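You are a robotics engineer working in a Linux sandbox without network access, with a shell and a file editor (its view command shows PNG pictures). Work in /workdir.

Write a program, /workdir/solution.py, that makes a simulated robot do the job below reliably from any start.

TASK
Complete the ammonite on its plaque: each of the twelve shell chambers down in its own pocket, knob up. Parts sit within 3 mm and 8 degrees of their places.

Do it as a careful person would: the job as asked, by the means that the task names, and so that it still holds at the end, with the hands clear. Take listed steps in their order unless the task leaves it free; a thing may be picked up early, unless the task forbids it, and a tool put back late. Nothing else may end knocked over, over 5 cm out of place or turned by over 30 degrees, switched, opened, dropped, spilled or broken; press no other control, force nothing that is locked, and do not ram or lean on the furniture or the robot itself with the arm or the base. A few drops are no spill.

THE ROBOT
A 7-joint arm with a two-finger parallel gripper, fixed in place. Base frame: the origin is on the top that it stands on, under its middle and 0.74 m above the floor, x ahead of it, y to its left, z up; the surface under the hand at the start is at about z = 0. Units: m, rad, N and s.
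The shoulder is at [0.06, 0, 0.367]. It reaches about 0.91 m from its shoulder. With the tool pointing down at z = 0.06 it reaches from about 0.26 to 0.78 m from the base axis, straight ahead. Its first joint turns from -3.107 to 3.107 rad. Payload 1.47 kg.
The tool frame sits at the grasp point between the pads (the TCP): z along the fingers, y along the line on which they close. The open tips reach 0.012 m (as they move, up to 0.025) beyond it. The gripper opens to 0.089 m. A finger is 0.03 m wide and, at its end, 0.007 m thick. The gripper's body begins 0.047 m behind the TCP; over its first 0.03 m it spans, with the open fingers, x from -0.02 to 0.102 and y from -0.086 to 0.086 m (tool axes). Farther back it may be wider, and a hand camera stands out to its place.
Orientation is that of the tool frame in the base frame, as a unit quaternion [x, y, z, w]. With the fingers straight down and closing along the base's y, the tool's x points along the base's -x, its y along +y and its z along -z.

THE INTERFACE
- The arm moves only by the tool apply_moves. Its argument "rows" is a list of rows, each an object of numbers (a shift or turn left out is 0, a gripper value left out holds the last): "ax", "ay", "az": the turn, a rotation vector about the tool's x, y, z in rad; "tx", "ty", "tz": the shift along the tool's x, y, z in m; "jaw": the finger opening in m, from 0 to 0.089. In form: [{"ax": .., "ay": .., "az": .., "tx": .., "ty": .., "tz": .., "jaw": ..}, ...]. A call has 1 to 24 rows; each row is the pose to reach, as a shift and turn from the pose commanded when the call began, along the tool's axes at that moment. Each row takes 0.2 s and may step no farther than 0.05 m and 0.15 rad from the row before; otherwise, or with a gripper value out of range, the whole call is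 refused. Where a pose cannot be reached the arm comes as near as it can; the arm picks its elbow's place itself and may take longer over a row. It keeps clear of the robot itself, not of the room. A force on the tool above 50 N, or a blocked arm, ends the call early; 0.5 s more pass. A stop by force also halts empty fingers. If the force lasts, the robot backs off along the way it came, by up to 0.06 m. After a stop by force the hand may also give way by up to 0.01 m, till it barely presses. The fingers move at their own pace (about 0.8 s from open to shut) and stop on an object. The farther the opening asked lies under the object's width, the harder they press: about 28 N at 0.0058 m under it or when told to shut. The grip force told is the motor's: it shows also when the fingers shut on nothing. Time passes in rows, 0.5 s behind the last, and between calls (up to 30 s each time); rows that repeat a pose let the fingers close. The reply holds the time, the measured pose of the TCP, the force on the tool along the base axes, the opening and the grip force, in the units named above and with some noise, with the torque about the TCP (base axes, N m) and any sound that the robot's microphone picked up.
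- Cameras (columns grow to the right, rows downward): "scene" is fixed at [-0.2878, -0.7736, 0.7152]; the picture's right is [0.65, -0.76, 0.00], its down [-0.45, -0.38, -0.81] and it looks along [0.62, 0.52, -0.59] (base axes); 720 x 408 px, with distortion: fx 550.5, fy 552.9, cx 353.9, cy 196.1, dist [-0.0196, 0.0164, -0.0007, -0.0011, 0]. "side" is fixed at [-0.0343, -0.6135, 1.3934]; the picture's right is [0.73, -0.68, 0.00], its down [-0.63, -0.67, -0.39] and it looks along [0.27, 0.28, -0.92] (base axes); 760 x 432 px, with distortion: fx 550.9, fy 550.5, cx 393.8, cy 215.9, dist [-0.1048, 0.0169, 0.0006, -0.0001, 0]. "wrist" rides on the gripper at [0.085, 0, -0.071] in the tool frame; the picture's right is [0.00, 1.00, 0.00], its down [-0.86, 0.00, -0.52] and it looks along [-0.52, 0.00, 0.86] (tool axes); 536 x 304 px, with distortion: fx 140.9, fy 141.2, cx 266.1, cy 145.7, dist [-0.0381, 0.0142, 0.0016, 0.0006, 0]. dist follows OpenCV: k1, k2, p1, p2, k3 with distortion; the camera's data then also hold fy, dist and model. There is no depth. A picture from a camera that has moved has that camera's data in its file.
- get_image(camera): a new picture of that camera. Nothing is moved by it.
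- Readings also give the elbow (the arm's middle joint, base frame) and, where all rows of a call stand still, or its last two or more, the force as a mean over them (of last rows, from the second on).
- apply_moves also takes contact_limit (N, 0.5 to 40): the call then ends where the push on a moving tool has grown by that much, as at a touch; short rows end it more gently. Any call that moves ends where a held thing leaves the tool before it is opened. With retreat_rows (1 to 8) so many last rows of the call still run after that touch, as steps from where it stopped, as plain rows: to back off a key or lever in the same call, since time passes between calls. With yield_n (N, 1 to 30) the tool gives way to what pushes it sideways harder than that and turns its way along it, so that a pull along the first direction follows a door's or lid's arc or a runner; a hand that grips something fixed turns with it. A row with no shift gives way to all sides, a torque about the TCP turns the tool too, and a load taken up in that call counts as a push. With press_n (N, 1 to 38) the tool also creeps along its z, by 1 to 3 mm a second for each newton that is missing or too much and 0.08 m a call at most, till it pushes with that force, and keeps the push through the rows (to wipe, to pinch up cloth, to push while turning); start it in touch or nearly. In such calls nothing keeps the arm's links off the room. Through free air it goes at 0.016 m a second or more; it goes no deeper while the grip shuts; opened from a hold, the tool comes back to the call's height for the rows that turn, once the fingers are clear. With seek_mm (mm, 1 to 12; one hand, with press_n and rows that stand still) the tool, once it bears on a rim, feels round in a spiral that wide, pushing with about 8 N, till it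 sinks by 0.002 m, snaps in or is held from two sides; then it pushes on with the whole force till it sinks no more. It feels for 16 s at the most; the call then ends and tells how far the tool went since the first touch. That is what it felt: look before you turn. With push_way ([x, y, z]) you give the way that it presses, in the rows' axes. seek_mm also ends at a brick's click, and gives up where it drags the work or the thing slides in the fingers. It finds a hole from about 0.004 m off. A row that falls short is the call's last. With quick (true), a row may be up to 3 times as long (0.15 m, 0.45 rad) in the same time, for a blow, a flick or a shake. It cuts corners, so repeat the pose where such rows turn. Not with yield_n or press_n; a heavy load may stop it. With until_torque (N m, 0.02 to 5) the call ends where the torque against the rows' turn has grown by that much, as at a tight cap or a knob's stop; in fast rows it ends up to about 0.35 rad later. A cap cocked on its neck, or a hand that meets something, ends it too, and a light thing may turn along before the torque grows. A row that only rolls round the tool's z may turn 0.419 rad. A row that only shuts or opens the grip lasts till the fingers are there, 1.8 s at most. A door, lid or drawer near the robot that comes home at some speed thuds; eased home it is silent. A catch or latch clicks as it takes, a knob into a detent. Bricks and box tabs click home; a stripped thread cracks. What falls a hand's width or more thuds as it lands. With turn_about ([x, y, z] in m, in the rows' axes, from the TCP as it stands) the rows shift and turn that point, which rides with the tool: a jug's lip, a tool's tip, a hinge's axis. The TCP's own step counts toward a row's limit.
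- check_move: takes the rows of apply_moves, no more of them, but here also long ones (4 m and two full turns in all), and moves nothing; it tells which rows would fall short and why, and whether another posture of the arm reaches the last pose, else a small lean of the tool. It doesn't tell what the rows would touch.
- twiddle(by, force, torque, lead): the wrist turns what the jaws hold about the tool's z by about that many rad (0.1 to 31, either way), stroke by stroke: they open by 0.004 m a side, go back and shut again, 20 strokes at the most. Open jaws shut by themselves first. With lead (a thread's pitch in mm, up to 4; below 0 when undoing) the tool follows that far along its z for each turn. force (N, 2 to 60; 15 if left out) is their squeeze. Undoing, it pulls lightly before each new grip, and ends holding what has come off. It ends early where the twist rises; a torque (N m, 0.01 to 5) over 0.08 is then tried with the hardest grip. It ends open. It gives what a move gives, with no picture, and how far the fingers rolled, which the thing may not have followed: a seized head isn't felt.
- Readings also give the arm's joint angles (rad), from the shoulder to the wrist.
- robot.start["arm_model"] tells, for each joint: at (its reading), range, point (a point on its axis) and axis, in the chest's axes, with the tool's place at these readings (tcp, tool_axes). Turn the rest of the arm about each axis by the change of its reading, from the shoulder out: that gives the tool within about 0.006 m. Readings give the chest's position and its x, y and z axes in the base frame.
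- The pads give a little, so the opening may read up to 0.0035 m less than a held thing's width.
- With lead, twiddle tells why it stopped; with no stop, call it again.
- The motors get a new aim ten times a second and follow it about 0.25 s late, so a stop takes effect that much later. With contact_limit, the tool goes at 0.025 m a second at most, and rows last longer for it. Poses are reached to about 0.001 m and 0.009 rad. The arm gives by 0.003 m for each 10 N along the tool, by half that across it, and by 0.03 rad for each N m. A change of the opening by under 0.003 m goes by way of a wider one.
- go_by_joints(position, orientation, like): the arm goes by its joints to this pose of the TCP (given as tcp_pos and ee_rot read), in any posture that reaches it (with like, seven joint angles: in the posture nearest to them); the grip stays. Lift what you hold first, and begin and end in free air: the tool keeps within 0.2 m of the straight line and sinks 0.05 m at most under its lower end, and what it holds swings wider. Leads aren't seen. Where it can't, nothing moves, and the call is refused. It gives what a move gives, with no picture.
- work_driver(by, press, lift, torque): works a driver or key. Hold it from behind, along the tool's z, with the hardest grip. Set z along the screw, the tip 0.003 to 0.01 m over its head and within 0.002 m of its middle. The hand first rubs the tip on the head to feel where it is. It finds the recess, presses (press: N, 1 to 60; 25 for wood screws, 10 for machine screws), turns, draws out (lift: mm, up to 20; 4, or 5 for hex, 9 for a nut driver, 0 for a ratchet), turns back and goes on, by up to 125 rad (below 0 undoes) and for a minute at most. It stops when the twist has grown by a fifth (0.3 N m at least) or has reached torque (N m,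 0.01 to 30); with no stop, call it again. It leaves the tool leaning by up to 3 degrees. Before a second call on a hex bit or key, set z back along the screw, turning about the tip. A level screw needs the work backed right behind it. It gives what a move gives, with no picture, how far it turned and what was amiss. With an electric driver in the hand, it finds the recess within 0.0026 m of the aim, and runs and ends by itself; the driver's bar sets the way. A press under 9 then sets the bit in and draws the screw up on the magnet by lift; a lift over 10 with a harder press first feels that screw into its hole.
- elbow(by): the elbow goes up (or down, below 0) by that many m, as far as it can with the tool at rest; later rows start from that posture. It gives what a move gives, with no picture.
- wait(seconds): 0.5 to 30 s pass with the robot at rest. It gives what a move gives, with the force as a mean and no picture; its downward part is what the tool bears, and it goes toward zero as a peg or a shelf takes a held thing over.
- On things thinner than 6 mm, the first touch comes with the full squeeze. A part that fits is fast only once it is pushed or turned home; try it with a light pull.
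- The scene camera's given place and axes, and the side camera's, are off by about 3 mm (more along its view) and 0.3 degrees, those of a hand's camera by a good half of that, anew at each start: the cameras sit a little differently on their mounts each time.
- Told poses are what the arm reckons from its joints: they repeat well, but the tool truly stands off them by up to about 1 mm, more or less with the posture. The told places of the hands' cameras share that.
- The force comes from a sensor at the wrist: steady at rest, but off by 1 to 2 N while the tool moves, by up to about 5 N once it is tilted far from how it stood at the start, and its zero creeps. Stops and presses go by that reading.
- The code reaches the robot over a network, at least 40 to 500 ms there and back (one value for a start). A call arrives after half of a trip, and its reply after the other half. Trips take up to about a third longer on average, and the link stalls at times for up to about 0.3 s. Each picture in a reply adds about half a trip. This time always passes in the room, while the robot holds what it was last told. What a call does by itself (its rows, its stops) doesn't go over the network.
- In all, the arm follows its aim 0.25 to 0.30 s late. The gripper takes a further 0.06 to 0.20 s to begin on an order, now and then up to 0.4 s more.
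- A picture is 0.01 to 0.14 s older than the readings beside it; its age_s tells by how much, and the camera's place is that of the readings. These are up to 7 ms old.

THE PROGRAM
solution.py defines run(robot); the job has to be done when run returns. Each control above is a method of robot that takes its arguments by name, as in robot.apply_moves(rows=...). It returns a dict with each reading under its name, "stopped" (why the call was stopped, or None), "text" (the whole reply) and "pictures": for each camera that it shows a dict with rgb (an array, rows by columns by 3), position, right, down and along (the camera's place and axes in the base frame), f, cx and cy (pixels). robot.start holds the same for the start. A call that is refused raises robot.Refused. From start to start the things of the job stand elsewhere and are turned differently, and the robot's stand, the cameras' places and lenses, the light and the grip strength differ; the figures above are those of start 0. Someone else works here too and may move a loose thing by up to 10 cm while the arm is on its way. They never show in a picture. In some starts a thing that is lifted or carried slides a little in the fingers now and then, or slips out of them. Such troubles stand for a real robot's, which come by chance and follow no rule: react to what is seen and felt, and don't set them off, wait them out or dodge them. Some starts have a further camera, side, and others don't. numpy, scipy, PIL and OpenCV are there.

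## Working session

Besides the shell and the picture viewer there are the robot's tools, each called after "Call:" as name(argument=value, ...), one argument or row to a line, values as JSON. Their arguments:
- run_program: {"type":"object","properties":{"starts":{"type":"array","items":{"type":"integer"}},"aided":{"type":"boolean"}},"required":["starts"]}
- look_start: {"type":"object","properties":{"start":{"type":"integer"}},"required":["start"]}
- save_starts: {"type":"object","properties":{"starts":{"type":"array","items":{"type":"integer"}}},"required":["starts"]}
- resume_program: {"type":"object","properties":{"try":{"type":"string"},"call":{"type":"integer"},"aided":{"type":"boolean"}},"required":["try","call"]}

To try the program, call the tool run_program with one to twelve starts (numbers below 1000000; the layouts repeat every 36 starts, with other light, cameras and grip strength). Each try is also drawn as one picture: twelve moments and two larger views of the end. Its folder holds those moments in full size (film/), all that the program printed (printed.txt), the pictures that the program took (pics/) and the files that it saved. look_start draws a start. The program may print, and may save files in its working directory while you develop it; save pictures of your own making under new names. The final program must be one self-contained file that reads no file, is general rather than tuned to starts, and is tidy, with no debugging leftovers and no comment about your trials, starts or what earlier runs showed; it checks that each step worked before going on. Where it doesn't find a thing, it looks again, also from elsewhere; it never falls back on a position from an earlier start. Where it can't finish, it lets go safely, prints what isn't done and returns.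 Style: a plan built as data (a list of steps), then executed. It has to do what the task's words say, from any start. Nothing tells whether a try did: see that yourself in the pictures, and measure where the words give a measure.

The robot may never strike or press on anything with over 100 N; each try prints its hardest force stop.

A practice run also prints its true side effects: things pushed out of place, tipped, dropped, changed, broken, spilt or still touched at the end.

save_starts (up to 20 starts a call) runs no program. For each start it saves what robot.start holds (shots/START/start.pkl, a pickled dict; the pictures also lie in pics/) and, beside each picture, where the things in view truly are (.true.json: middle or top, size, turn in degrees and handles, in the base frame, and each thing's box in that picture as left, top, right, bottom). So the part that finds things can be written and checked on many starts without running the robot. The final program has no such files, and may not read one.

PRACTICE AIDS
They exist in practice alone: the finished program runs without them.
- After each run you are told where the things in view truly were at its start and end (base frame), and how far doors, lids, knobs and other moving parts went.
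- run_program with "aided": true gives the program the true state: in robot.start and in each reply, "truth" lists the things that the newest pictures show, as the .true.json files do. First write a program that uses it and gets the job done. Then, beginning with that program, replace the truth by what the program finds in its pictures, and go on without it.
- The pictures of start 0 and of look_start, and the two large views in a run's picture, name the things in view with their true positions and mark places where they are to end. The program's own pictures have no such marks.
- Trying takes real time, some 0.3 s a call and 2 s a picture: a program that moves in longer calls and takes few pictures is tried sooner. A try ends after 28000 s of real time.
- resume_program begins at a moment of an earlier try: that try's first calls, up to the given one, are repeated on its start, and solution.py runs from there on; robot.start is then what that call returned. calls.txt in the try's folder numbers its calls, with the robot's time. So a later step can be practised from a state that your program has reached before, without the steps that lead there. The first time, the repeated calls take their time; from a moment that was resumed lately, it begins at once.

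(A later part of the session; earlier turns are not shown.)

View /workdir/view/hand.png

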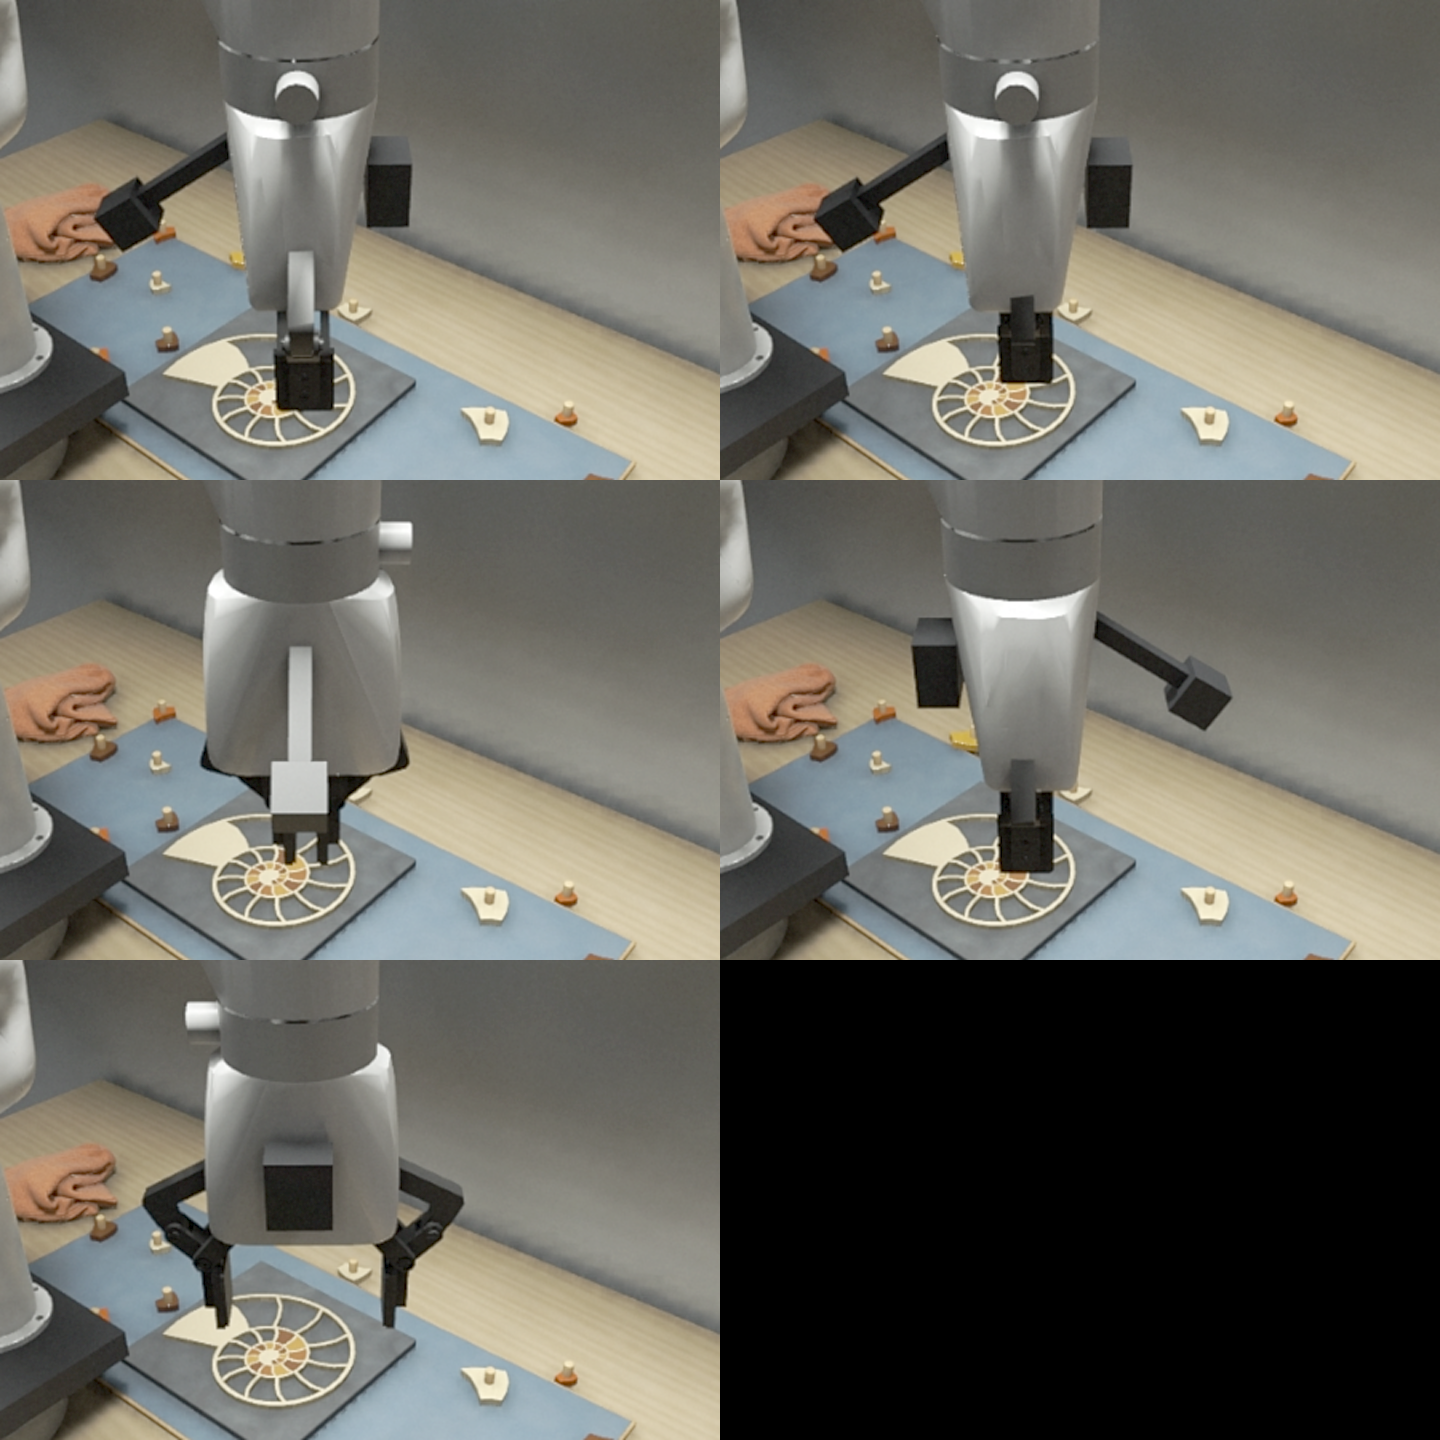

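```bash
cd /workdir; cat > dev/cv.py <<'E'
import numpy as np, cv2, pickle
from scipy.spatial.transform import Rotation as Rot
class Cam:
    def __init__(s,p):
        s.C=np.array(p['position'],float); R=np.array([p['right'],p['down'],p['along']],float)
        u,_,v=np.linalg.svd(R); s.R=u@v
        s.f=np.array([p['f'],p.get('fy',p['f'])]); s.c=np.array([p['cx'],p['cy']]); s.d=np.array(p.get('dist',np.zeros(5)),float); s.rgb=p['rgb']
    def proj(s,P):
        q=(np.asarray(P,float)-s.C)@s.R.T
        z=np.maximum(q[...,2],1e-4); x=q[...,0]/z; y=q[...,1]/z
        r2=np.minimum(x*x+y*y,8); k1,k2,p1,p2,k3=s.d
        g=1+r2*(k1+r2*(k2+r2*k3))
        return np.stack([x*g+2*p1*x*y+p2*(r2+2*x*x),y*g+p1*(r2+2*y*y)+2*p2*x*y],-1)*s.f+s.c
    def ray(s,uv):
        uv=np.asarray(uv,float); K=np.array([[s.f[0],0,s.c[0]],[0,s.f[1],s.c[1]],[0,0,1]])
        n=cv2.undistortPointsIter(uv.reshape(-1,1,2),K,s.d,None,None,(3,50,1e-8)).reshape(uv.shape)
        return np.concatenate([n,np.ones(n.shape[:-1]+(1,))],-1)@s.R
    def hit(s,uv,z):
        d=s.ray(uv); return s.C+d*((z-s.C[2])/d[...,2])[...,None]
def ortho(cam,c,yaw,z,half,res,img=None):
    n=int(round(2*half/res)); g=(np.arange(n)+.5)*res-half
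    X,Y=np.meshgrid(g,-g); cs,sn=np.cos(yaw),np.sin(yaw)
    P=np.stack([c[0]+cs*X-sn*Y,c[1]+sn*X+cs*Y,np.full_like(X,z)],-1)
    uv=cam.proj(P).astype('float32')
    return cv2.remap(cam.rgb if img is None else img,uv[...,0],uv[...,1],cv2.INTER_CUBIC)
def tile(ims,n):
    ims=list(ims)
    while len(ims)%n: ims.append(ims[0]*0)
    return np.vstack([np.hstack(ims[i:i+n]) for i in range(0,len(ims),n)])
def save(name,im,gamma=1):
    if gamma!=1: im=(255*(im/255.)**gamma).astype('uint8')
    cv2.imwrite('/workdir/view/'+name,im[...,::-1] if im.ndim==3 else im)
E
cd dev; python3 -c "
from cv import *
L=pickle.load(open('../runs/004_start0/log.pkl','rb'))
ims=[ortho(Cam(l['pic']),(0.285,-0.2),-np.pi/2,0.031,0.135,0.0006) for l in L if l['tag']=='plaque']
save('pl.png',tile(ims[:9],3),0.7)
ims=[ortho(Cam(l['pic']),(0.285,-0.2),-np.pi/2,0.031,0.135,0.0006) for l in L if l['tag']=='plaque_close']
save('pl2.png',tile(ims[:9],3),0.7)
"
```

```text
(no output)
```

View /workdir/view/pl.png

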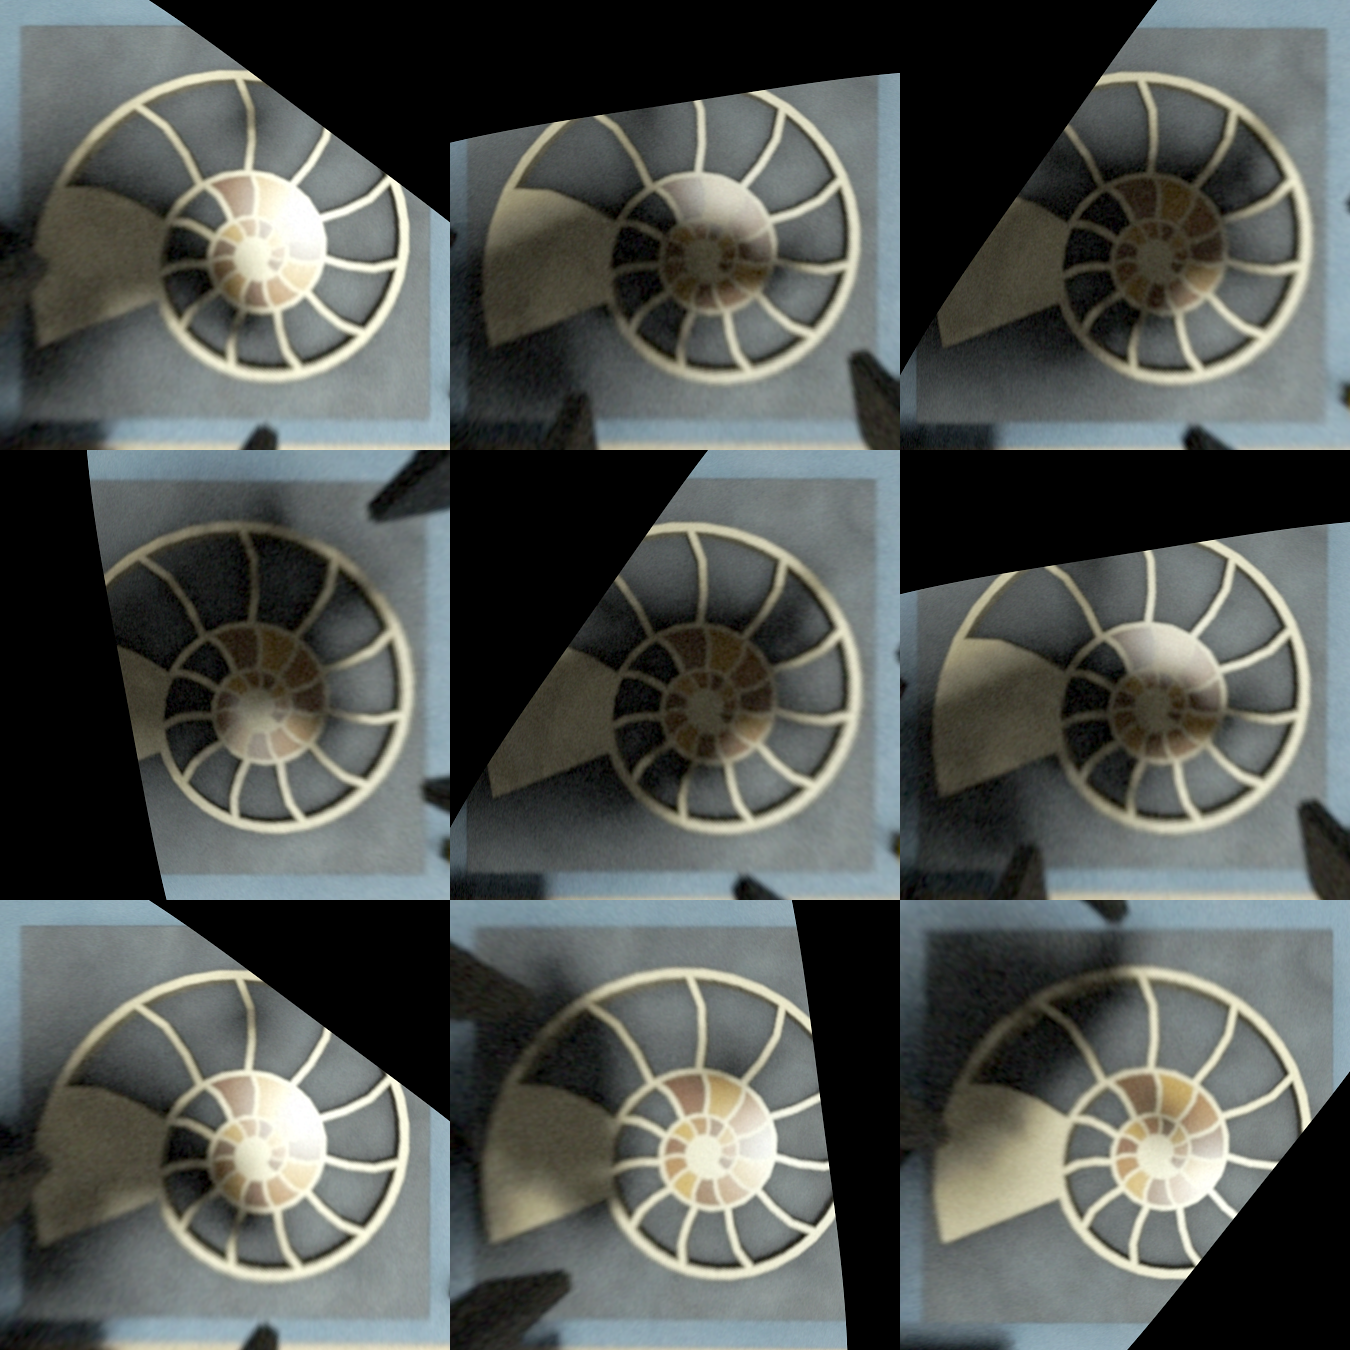

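View /workdir/view/pl2.png

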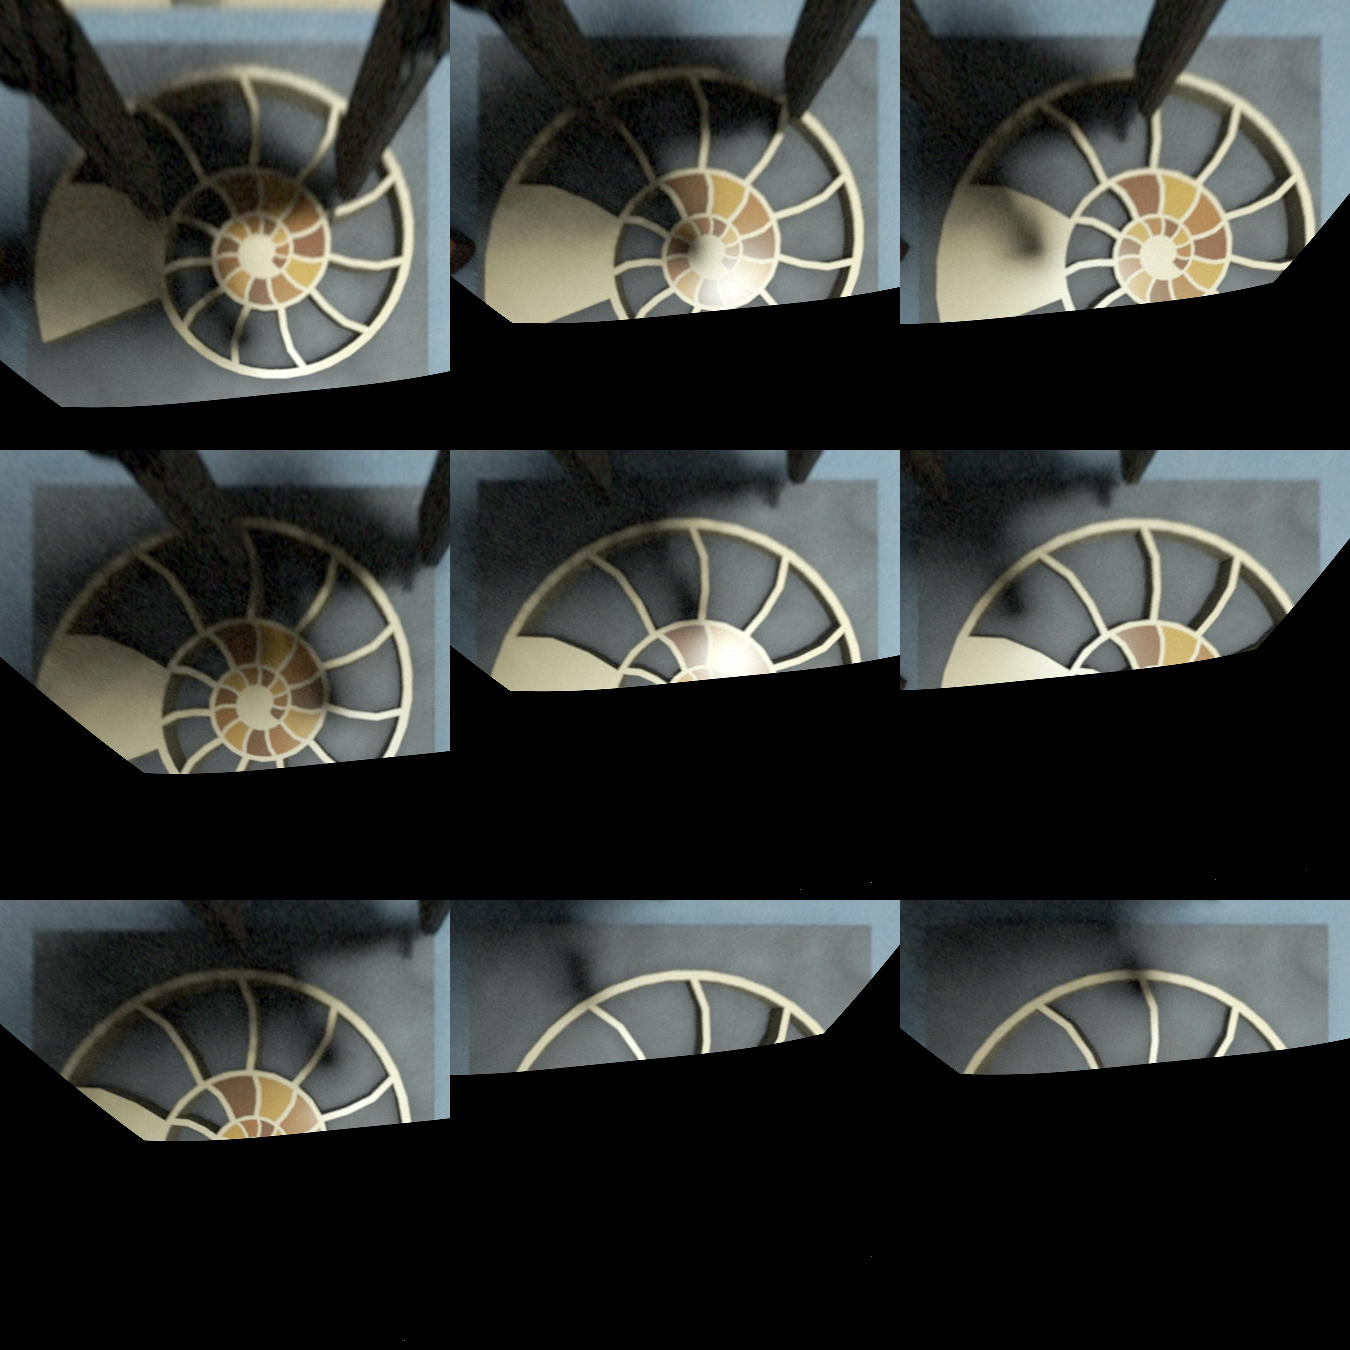

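```bash
cd /workdir/dev; cat > look1.py <<'E'
from cv import *
import json
def st(s):
    d=pickle.load(open(f'../shots/{s}/start.pkl','rb')); return d
def truth(s):
    T={}
    for c in ['scene','side','wrist']:
        for x in json.load(open(f'../shots/{s}/pics/000_{c}.true.json'))['things']: T[(x['name'],tuple(x['centre']))]=x
    return list(T.values())
if __name__=='__main__':
  ims=[]
  for s,c in [(0,'scene'),(0,'side'),(21,'scene'),(25,'side')]:
    cam=Cam(st(s)['pictures'][c]); pl=[t for t in truth(s) if t['name']=='ammonite plaque'][0]
    im=ortho(cam,pl['centre'],np.radians(pl['yaw']),0.0,0.7,0.002)
    im=(255*(im/255.)**0.6).astype('uint8')
    for k in range(0,700,50):
        cv2.line(im,(k,0),(k,700),(255,0,0) if k==350 else (90,0,0),1);cv2.line(im,(0,k),(700,k),(255,0,0) if k==350 else (90,0,0),1)
    ims.append(im)
  save('room.png',tile(ims,2))
E
python3 look1.py
```

```text
(no output)
```

View /workdir/view/room.png

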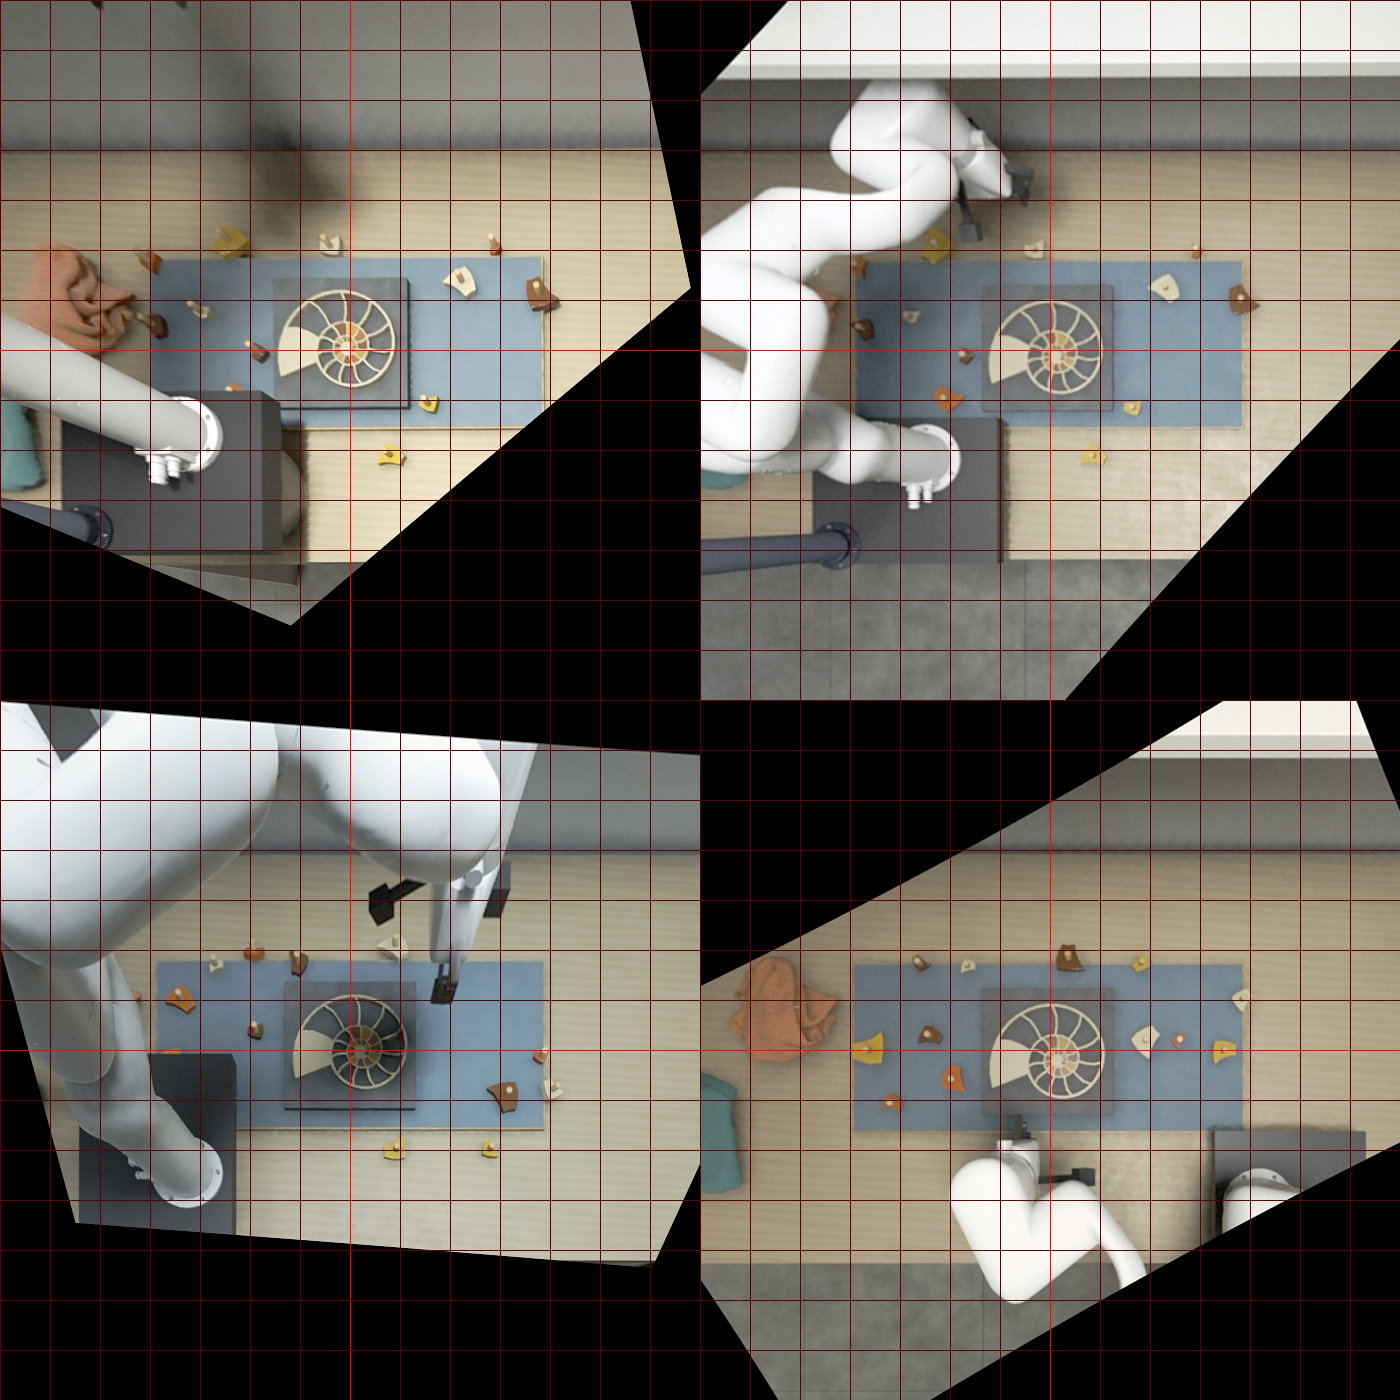

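```bash
cd /workdir/dev; cat > look2.py <<'E'
from look1 import *
ims=[]
for s,c in [(0,'scene'),(0,'side'),(23,'scene'),(21,'scene'),(31,'scene'),(28,'scene')]:
    cam=Cam(st(s)['pictures'][c])
    im=ortho(cam,(0,0),0,0.1,0.25,0.001)
    im=(255*(im/255.)**0.5).astype('uint8')
    for k in range(0,500,50):
        cv2.line(im,(k,0),(k,500),(255,0,0) if k==250 else (140,0,0),1);cv2.line(im,(0,k),(500,k),(255,0,0) if k==250 else (140,0,0),1)
    ims.append(im)
save('plate.png',tile(ims,3))
print(st(0)['pictures']['side']['position'],st(25)['pictures']['side']['position'])
E
python3 look2.py
```

```text
[-0.0343 -0.6135  1.3934] [ 0.3332 -0.1376  1.0849]
```

View /workdir/view/plate.png

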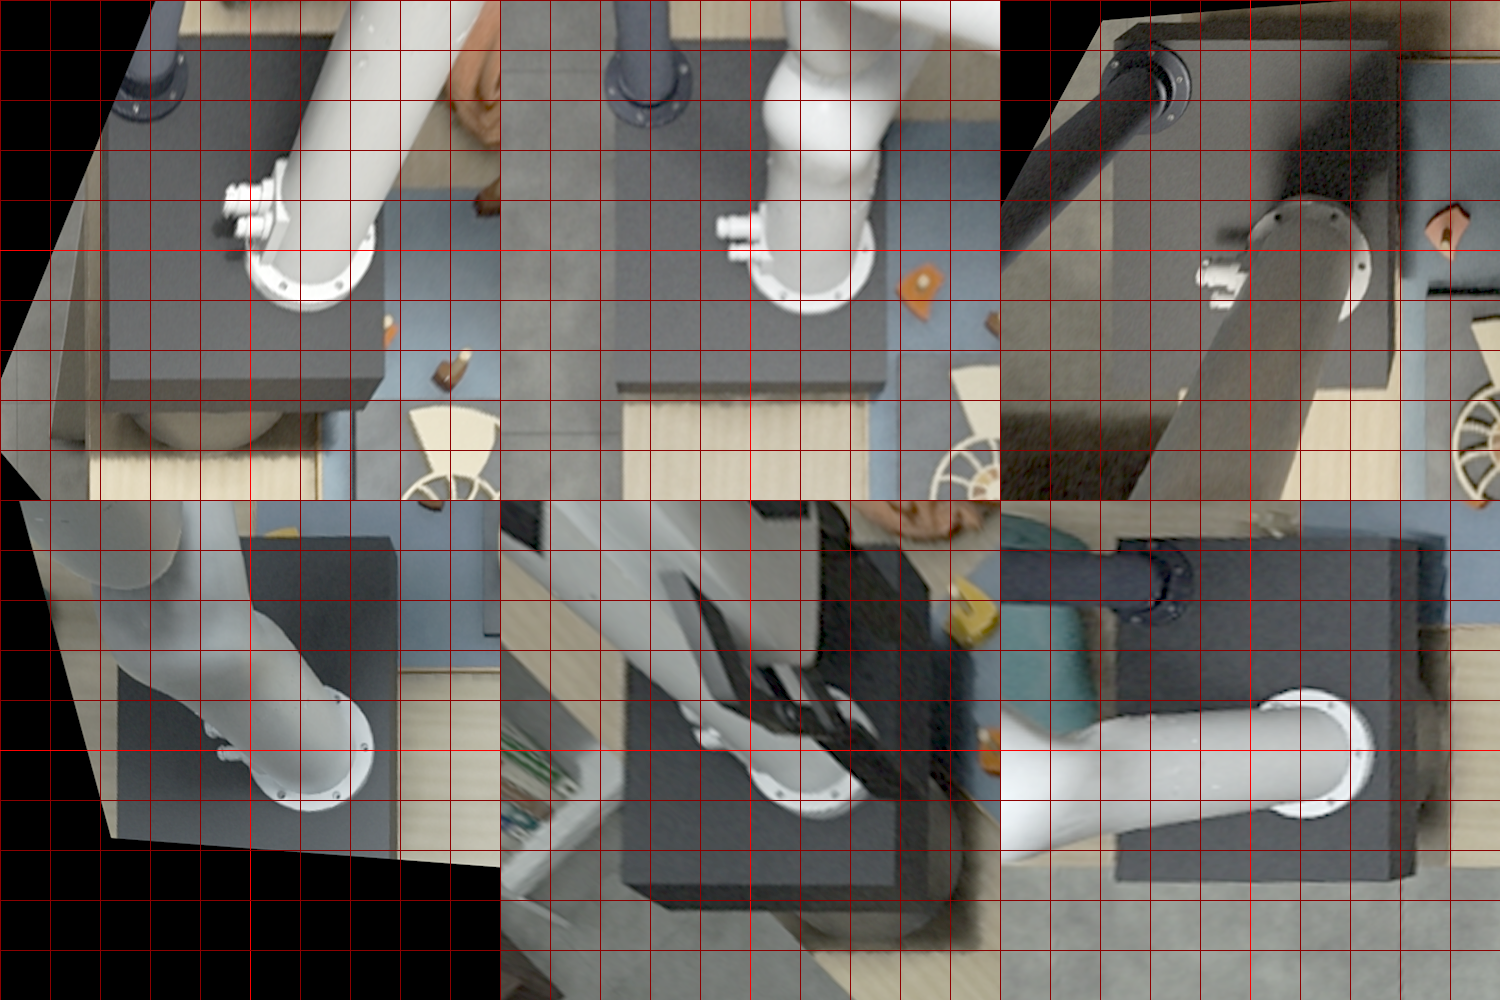

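```bash
cd /workdir; cat > dev/lib1.py <<'E'
import numpy as np, pickle, time
from scipy.spatial.transform import Rotation as Rot
AX=np.array([0.06,0.0])
def rz(a): return Rot.from_euler('z',a).as_matrix()
def rv(v): return Rot.from_rotvec(v).as_matrix()
def down(yaw): return rz(yaw)@np.diag([-1.,1,-1])
def wrap(a): return (a+np.pi)%(2*np.pi)-np.pi
def polar(p,R,near=np.pi):
    d=np.array(p[:2])-AX; az=np.arctan2(d[1],d[0]); Q=rz(-az)@R
    ax=np.cross([0,0,-1.],Q[:,2]); n=np.linalg.norm(ax); lean=ax/max(n,1e-9)*np.arctan2(n,-Q[2,2])
    Q=rv(-lean)@Q; psi=np.arctan2(-Q[1,0],-Q[0,0])
    return np.array([np.hypot(*d),az,p[2],lean[0],lean[1],near+wrap(psi-near)])
def unpolar(c):
    return np.array([AX[0]+c[0]*np.cos(c[1]),c[0]*np.sin(c[1]),c[2]]),rz(c[1])@rv([c[3],c[4],0])@down(c[5])
class A:
    def __init__(s,robot):
        s.r=robot; s.last=robot.start; s.sync(); s.log=[]; s.truth=robot.start.get('truth')
    def sync(s):
        s.p=np.array(s.last['tcp_pos']); s.R=Rot.from_quat(s.last['ee_rot']).as_matrix()
    def here(s):
        q=s.last['joint angles']; return polar(s.p,s.R,np.pi-q[6]-q[4]*np.cos(q[5]))
    def row(s,p,R,jaw=None):
        row=dict(zip(['tx','ty','tz','ax','ay','az'],map(float,[*(s.R.T@(p-s.p)),*Rot.from_matrix(s.R.T@R).as_rotvec()])))
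        if jaw is not None: row['jaw']=float(jaw)
        return row
    def follow(s,poses,jaw=None,**kw):
        while poses:
            m=0
            while m<min(len(poses),20): m+=1
            s.last=s.r.apply_moves(rows=[s.row(p,R,jaw) for p,R in poses[:m]],**kw)
            s.p,s.R=poses[m-1]; poses=poses[m:]
            if s.last['stopped'] or np.linalg.norm(s.p-s.last['tcp_pos'])>0.006 or 'short' in s.last['text']:
                print('STOP',s.p,s.last['text']); s.sync(); return False
        return True
    def path(s,p,R,c0=None,step=0.04,ang=0.135):
        c0=s.here() if c0 is None else c0; c1=polar(p,R)
        ps=[unpolar(c0+(c1-c0)*t) for t in np.linspace(0,1,21)]
        dl=max(max(np.linalg.norm(a[0]-b[0])/step,Rot.from_matrix(a[1].T@b[1]).magnitude()/ang) for a,b in zip(ps,ps[1:]))
        n=max(1,int(np.ceil(dl*20)))
        return [unpolar(c0+(c1-c0)*(i+1)/n) for i in range(n)]
    def go(s,p,R,jaw=None,hold=0,step=0.04,**kw):
        ps=s.path(np.array(p,float),R,step=step)
        return s.follow(ps+ps[-1:]*hold,jaw,**kw)
    def line(s,p,R=None,step=0.02,jaw=None,hold=0,**kw):
        R=s.R if R is None else R; p=np.array(p,float); w=Rot.from_matrix(s.R.T@R).as_rotvec()
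        n=max(1,int(np.ceil(max(np.linalg.norm(p-s.p)/step,np.linalg.norm(w)/0.1))))
        ps=[(s.p+(p-s.p)*(i+1)/n,s.R@rv(w*(i+1)/n)) for i in range(n)]
        return s.follow(ps+ps[-1:]*hold,jaw,**kw)
    def shot(s,cam='wrist',tag='',**kw):
        r=s.r.get_image(camera=cam)
        s.log.append(dict(tag=tag,cam=cam,pic=r['pictures'][cam],read={k:v for k,v in s.last.items() if k not in('pictures','truth')},truth=r.get('truth'),cmd=(s.p,s.R),**kw))
        if r.get('truth'): s.truth=r['truth']
        return r
    def save(s,name='log.pkl'):
        pickle.dump(s.log,open(name,'wb'))
SIZES=[(.031,.027),(.030,.026),(.032,.033),(.033,.040),(.035,.036),(.046,.042),(.050,.039),(.046,.048),(.053,.061),(.050,.060),(.063,.060),(.078,.066)]
def pieces(truth):
    return {SIZES.index(tuple(t['size'][:2])):t for t in truth if t['name']=='shell chamber'}
def plaque(truth):
    return [t for t in truth if t['name']=='ammonite plaque'][0]
def hand_ok(p,R):
    pts=np.array([[x,y,z] for x,y,z in [(0,.086,-.06),(0,-.086,-.06),(.105,0,-.06),(0,.05,0),(0,-.05,0),(-.06,0,-.1),(0,0,0)]])@R.T+p
    d=np.maximum(np.abs(pts[:,:2]-[0,0.04])-[0.138,0.172],0)
    ok=(np.hypot(*d.T)>0.035)|(pts[:,2]>0.135)
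    return ok.all() and np.hypot(*(pts[:,:2]-AX).T).min()>0.115 and np.hypot(*(pts[:,:2]-[-.1,.17]).T).min()>0.09 and 0.23<np.hypot(*(p[:2]-AX))<0.7
E
cat dev/lib1.py > solution.py; cat >> solution.py <<'E'
def run(robot):
    a=A(robot); rng=np.random.default_rng(1)
    T={}
    for c in robot.start['pictures']:
        if c!='wrist': a.shot(c,'fixed'); T.update(pieces(a.truth))
        try: pl=plaque(a.truth)
        except: pass
    c=np.array(pl['centre'][:2]); Y=np.radians(pl['yaw']); M=rz(Y)[:2,:2]
    def view(target,z,heads,back,tag,**kw):
        n=0
        for psi in heads:
            p=np.array([*target,z])
            for _ in range(3):
                d=p[:2]-AX; yaw=np.arctan2(d[1],d[0])+psi
                p=np.array([*(target+back*np.array([np.cos(yaw),np.sin(yaw)])),z])
            if not hand_ok(p,down(yaw)) or (M.T@(p[:2]-c))[1]>0.28: continue
            if np.linalg.norm(a.p[:2]-p[:2])>0.15 and a.p[2]<0.13:
                a.line([*a.p[:2],0.15],step=0.04)
            if a.p[2]>0.13 and z<0.13: a.go([*p[:2],0.15],down(yaw))
            a.go(p,down(yaw),hold=1); a.shot('wrist',tag,**kw); n+=1
        return n
    for x in (-0.33,-0.11,0.11,0.33):
        view(c+M@[x,0.0],0.2,[0.5],0.05,'survey') or view(c+M@[x,0.1],0.2,[0.5],0.05,'survey')
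    view(c,0.10,[0.4,1.5,2.6,3.7,4.8,5.8],0.06,'plaque')
    order=sorted(T,key=lambda k:(M.T@(np.array(T[k]['centre'][:2])-c))[0])
    for i,k in enumerate(order):
        heads=[0.3,1.2,2.1]
        for psi in heads[::(-1)**i]:
            T.update(pieces(a.truth))
            view(np.array(T[k]['centre'][:2]),0.075,[psi],[0.03,0.08,0.11][heads.index(psi)],'piece',k=k)
    a.line([*a.p[:2],0.15])
    a.save()
E
```

```text
(no output)
```

Call:
run_program(
  starts=[5,3,20,28],
  aided=true,
)

```text
start 5: the program crashed; ended at 0 s after 2 calls; force stops 0; side effects: none; picture: runs/005_start5/film.png
truly, at the start (base frame, m): shell chamber middle [0.149, -0.413, 0.024], turned 115.0 degrees; shell chamber middle [0.273, 0.042, 0.024], turned -162.0 degrees; shell chamber middle [0.452, -0.193, 0.024], turned 56.0 degrees; shell chamber middle [0.075, -0.381, 0.015], turned -115.0 degrees; shell chamber middle [0.222, 0.142, 0.024], turned 109.0 degrees; shell chamber middle [0.487, -0.448, 0.015], turned -99.0 degrees; shell chamber middle [0.349, 0.001, 0.024], turned 86.0 degrees; shell chamber middle [0.248, -0.486, 0.024], turned -69.0 degrees; shell chamber middle [0.407, 0.108, 0.024], turned 57.0 degrees; shell chamber middle [0.215, -0.394, 0.024], turned 14.0 degrees; shell chamber middle [0.401, -0.563, 0.024], turned -141.0 degrees; shell chamber middle [0.304, 0.121, 0.024], turned 65.0 degrees
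truly, at the end (base frame, m): shell chamber middle [0.149, -0.413, 0.024], turned 115.0 degrees; shell chamber middle [0.273, 0.042, 0.024], turned -162.0 degrees; shell chamber middle [0.452, -0.193, 0.024], turned 56.0 degrees; shell chamber middle [0.075, -0.381, 0.015], turned -115.0 degrees; shell chamber middle [0.222, 0.142, 0.024], turned 109.0 degrees; shell chamber middle [0.487, -0.448, 0.015], turned -99.0 degrees; shell chamber middle [0.349, 0.001, 0.024], turned 86.0 degrees; shell chamber middle [0.248, -0.486, 0.024], turned -69.0 degrees; shell chamber middle [0.407, 0.108, 0.024], turned 57.0 degrees; shell chamber middle [0.215, -0.394, 0.024], turned 14.0 degrees; shell chamber middle [0.401, -0.563, 0.024], turned -141.0 degrees; shell chamber middle [0.304, 0.121, 0.024], turned 65.0 degrees
Traceback (most recent call last):
  File "solution.py", line 73, in run
    c=np.array(pl['centre'][:2]); Y=np.radians(pl['yaw']); M=rz(Y)[:2,:2]
               ^^
UnboundLocalError: cannot access local variable 'pl' where it is not associated with a value

start 3: the program ran to its end; ended at 124 s after 92 calls; force stops 0; side effects: none; picture: runs/005_start3/film.png
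truly, at the start (base frame, m): shell chamber middle [0.505, -0.392, 0.008], turned -94.0 degrees; shell chamber middle [0.243, 0.187, 0.024], turned -20.0 degrees; shell chamber middle [0.481, -0.108, 0.019], turned 104.0 degrees; shell chamber middle [0.168, -0.603, 0.019], turned 46.0 degrees; shell chamber middle [0.182, 0.105, 0.024], turned 150.0 degrees; shell chamber middle [0.481, -0.291, 0.02], turned -126.0 degrees; shell chamber middle [0.374, 0.047, 0.024], turned 79.0 degrees; shell chamber middle [0.267, -0.547, 0.024], turned 175.0 degrees; shell chamber middle [0.186, -0.004, 0.024], turned -175.0 degrees; shell chamber middle [0.441, -0.537, 0.024], turned -116.0 degrees; shell chamber middle [0.171, -0.417, 0.024], turned -1.0 degrees; shell chamber middle [0.482, 0.009, 0.021], turned 154.0 degrees; ammonite plaque middle [0.285, -0.2, 0.02], turned -90.0 degrees; fossil project board middle [0.295, -0.2, 0.005], turned -90.0 degrees
truly, at the end (base frame, m): shell chamber middle [0.505, -0.392, 0.008], turned -94.0 degrees; shell chamber middle [0.243, 0.187, 0.024], turned -20.0 degrees; shell chamber middle [0.481, -0.108, 0.019], turned 104.0 degrees; shell chamber middle [0.168, -0.603, 0.019], turned 46.0 degrees; shell chamber middle [0.182, 0.105, 0.024], turned 150.0 degrees; shell chamber middle [0.481, -0.291, 0.02], turned -126.0 degrees; shell chamber middle [0.374, 0.047, 0.024], turned 79.0 degrees; shell chamber middle [0.267, -0.547, 0.024], turned 175.0 degrees; shell chamber middle [0.186, -0.004, 0.024], turned -175.0 degrees; shell chamber middle [0.441, -0.537, 0.024], turned -116.0 degrees; shell chamber middle [0.171, -0.417, 0.024], turned -1.0 degrees; shell chamber middle [0.482, 0.009, 0.021], turned 154.0 degrees

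start 20: the program ran to its end; ended at 122 s after 99 calls; force stops 0; side effects: none; picture: runs/005_start20/film.png
truly, at the start (base frame, m): shell chamber middle [0.128, -0.421, 0.024], turned -76.0 degrees; shell chamber middle [0.384, 0.016, 0.024], turned 145.0 degrees; shell chamber middle [0.258, -0.179, 0.024], turned -83.0 degrees; shell chamber middle [0.373, -0.519, 0.024], turned 52.0 degrees; shell chamber middle [0.454, -0.059, 0.024], turned -172.0 degrees; shell chamber middle [0.476, -0.272, 0.021], turned -145.0 degrees; shell chamber middle [0.465, 0.016, 0.024], turned 84.0 degrees; shell chamber middle [0.156, -0.68, 0.024], turned 93.0 degrees; shell chamber middle [0.515, -0.18, 0.015], turned 27.0 degrees; shell chamber middle [0.465, -0.37, 0.024], turned 87.0 degrees; shell chamber middle [0.283, -0.553, 0.024], turned -95.0 degrees; shell chamber middle [0.267, -0.033, 0.024], turned 60.0 degrees; ammonite plaque middle [0.285, -0.35, 0.02], turned -90.0 degrees; fossil project board middle [0.295, -0.35, 0.005], turned -90.0 degrees; orange t-shirt middle [0.36, 0.173, 0.022], its own corners (two of the hem, then the upper outer ends) [[0.337, 0.224, 0.003], [0.366, 0.169, 0.002], [0.298, 0.141, 0.001], [0.475, 0.217, 0.002]], the middle of its top edge [0.395, 0.128, 0.002], 22% lying open
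truly, at the end (base frame, m): shell chamber middle [0.128, -0.421, 0.024], turned -76.0 degrees; shell chamber middle [0.356, -0.05, 0.024], turned -174.0 degrees; shell chamber middle [0.373, -0.519, 0.024], turned 52.0 degrees; shell chamber middle [0.454, -0.059, 0.024], turned -172.0 degrees; shell chamber middle [0.476, -0.272, 0.021], turned -145.0 degrees; shell chamber middle [0.465, 0.016, 0.024], turned 84.0 degrees; shell chamber middle [0.156, -0.68, 0.024], turned 93.0 degrees; shell chamber middle [0.515, -0.18, 0.015], turned 27.0 degrees; shell chamber middle [0.465, -0.37, 0.024], turned 87.0 degrees; shell chamber middle [0.283, -0.553, 0.024], turned -95.0 degrees; shell chamber middle [0.267, -0.033, 0.024], turned 60.0 degrees; ammonite plaque middle [0.285, -0.35, 0.02], turned -90.0 degrees; fossil project board middle [0.295, -0.35, 0.005], turned -90.0 degrees

start 28: the program ran to its end; ended at 100 s after 74 calls; force stops 0; side effects: none; picture: runs/005_start28/film.png
truly, at the start (base frame, m): shell chamber middle [0.729, 0.255, 0.024], turned -116.0 degrees; shell chamber middle [-0.07, 0.242, 0.013], turned 76.0 degrees; shell chamber middle [0.416, 0.442, 0.024], turned -99.0 degrees; shell chamber middle [0.563, 0.478, 0.019], turned -20.0 degrees; shell chamber middle [0.158, 0.275, 0.024], turned 60.0 degrees; shell chamber middle [0.571, 0.362, 0.024], turned 98.0 degrees; shell chamber middle [0.111, 0.423, 0.024], turned 43.0 degrees; shell chamber middle [0.755, 0.335, 0.02], turned -159.0 degrees; shell chamber middle [0.424, 0.066, 0.015], turned 23.0 degrees; shell chamber middle [0.583, 0.138, 0.024], turned -1.0 degrees; shell chamber middle [0.666, 0.265, 0.024], turned 87.0 degrees; shell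 chamber middle [0.019, 0.312, 0.024], turned -82.0 degrees; ammonite plaque middle [0.35, 0.285, 0.02], turned 0.0 degrees; fossil project board middle [0.35, 0.295, 0.005], turned 0.0 degrees
truly, at the end (base frame, m): shell chamber middle [0.729, 0.255, 0.024], turned -116.0 degrees; shell chamber middle [-0.07, 0.242, 0.013], turned 76.0 degrees; shell chamber middle [0.416, 0.442, 0.024], turned -99.0 degrees; shell chamber middle [0.563, 0.478, 0.019], turned -20.0 degrees; shell chamber middle [0.158, 0.275, 0.024], turned 60.0 degrees; shell chamber middle [0.571, 0.362, 0.024], turned 98.0 degrees; shell chamber middle [0.111, 0.423, 0.024], turned 43.0 degrees; shell chamber middle [0.755, 0.335, 0.02], turned -159.0 degrees; shell chamber middle [0.424, 0.066, 0.015], turned 23.0 degrees; shell chamber middle [0.583, 0.138, 0.024], turned -1.0 degrees; shell chamber middle [0.666, 0.265, 0.024], turned 87.0 degrees; shell chamber middle [0.019, 0.312, 0.024], turned -82.0 degrees; ammonite plaque middle [0.35, 0.285, 0.02], turned 0.0 degrees; fossil project board middle [0.35, 0.295, 0.005], turned 0.0 degrees
```

```bash
cd /workdir/dev; cat ../runs/005_*/printed.txt | head -30; cat > look3.py <<'E'
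from cv import *
from lib1 import pieces
import sys
for s in sys.argv[1:]:
    L=pickle.load(open(f'../runs/005_start{s}/log.pkl','rb'))
    ims=[]
    for l in L:
        if l['tag']=='piece':
            c=Cam(l['pic']); t=pieces(l['truth']).get(l['k'])
            if t is None: continue
            uv=c.proj(t['centre']); im=cv2.getRectSubPix(c.rgb,(100,100),tuple(uv.astype(float)))
            im=cv2.resize(im,None,fx=2.4,fy=2.4,interpolation=cv2.INTER_CUBIC); cv2.putText(im,f"{l['k']} t{t['tilt']}",(3,15),0,.5,(255,0,255))
            ims.append(im)
    save(f'pcs{s}.png',tile(ims,6))
    save(f'sv{s}.png',tile([cv2.resize(l['pic']['rgb'],None,fx=1.4,fy=1.4,interpolation=cv2.INTER_CUBIC) for l in L if l['tag']=='survey'],2))
E
python3 look3.py 3 20 28
```

```text
Traceback (most recent call last):
  File "solution.py", line 73, in run
    c=np.array(pl['centre'][:2]); Y=np.radians(pl['yaw']); M=rz(Y)[:2,:2]
               ^^
UnboundLocalError: cannot access local variable 'pl' where it is not associated with a value
```

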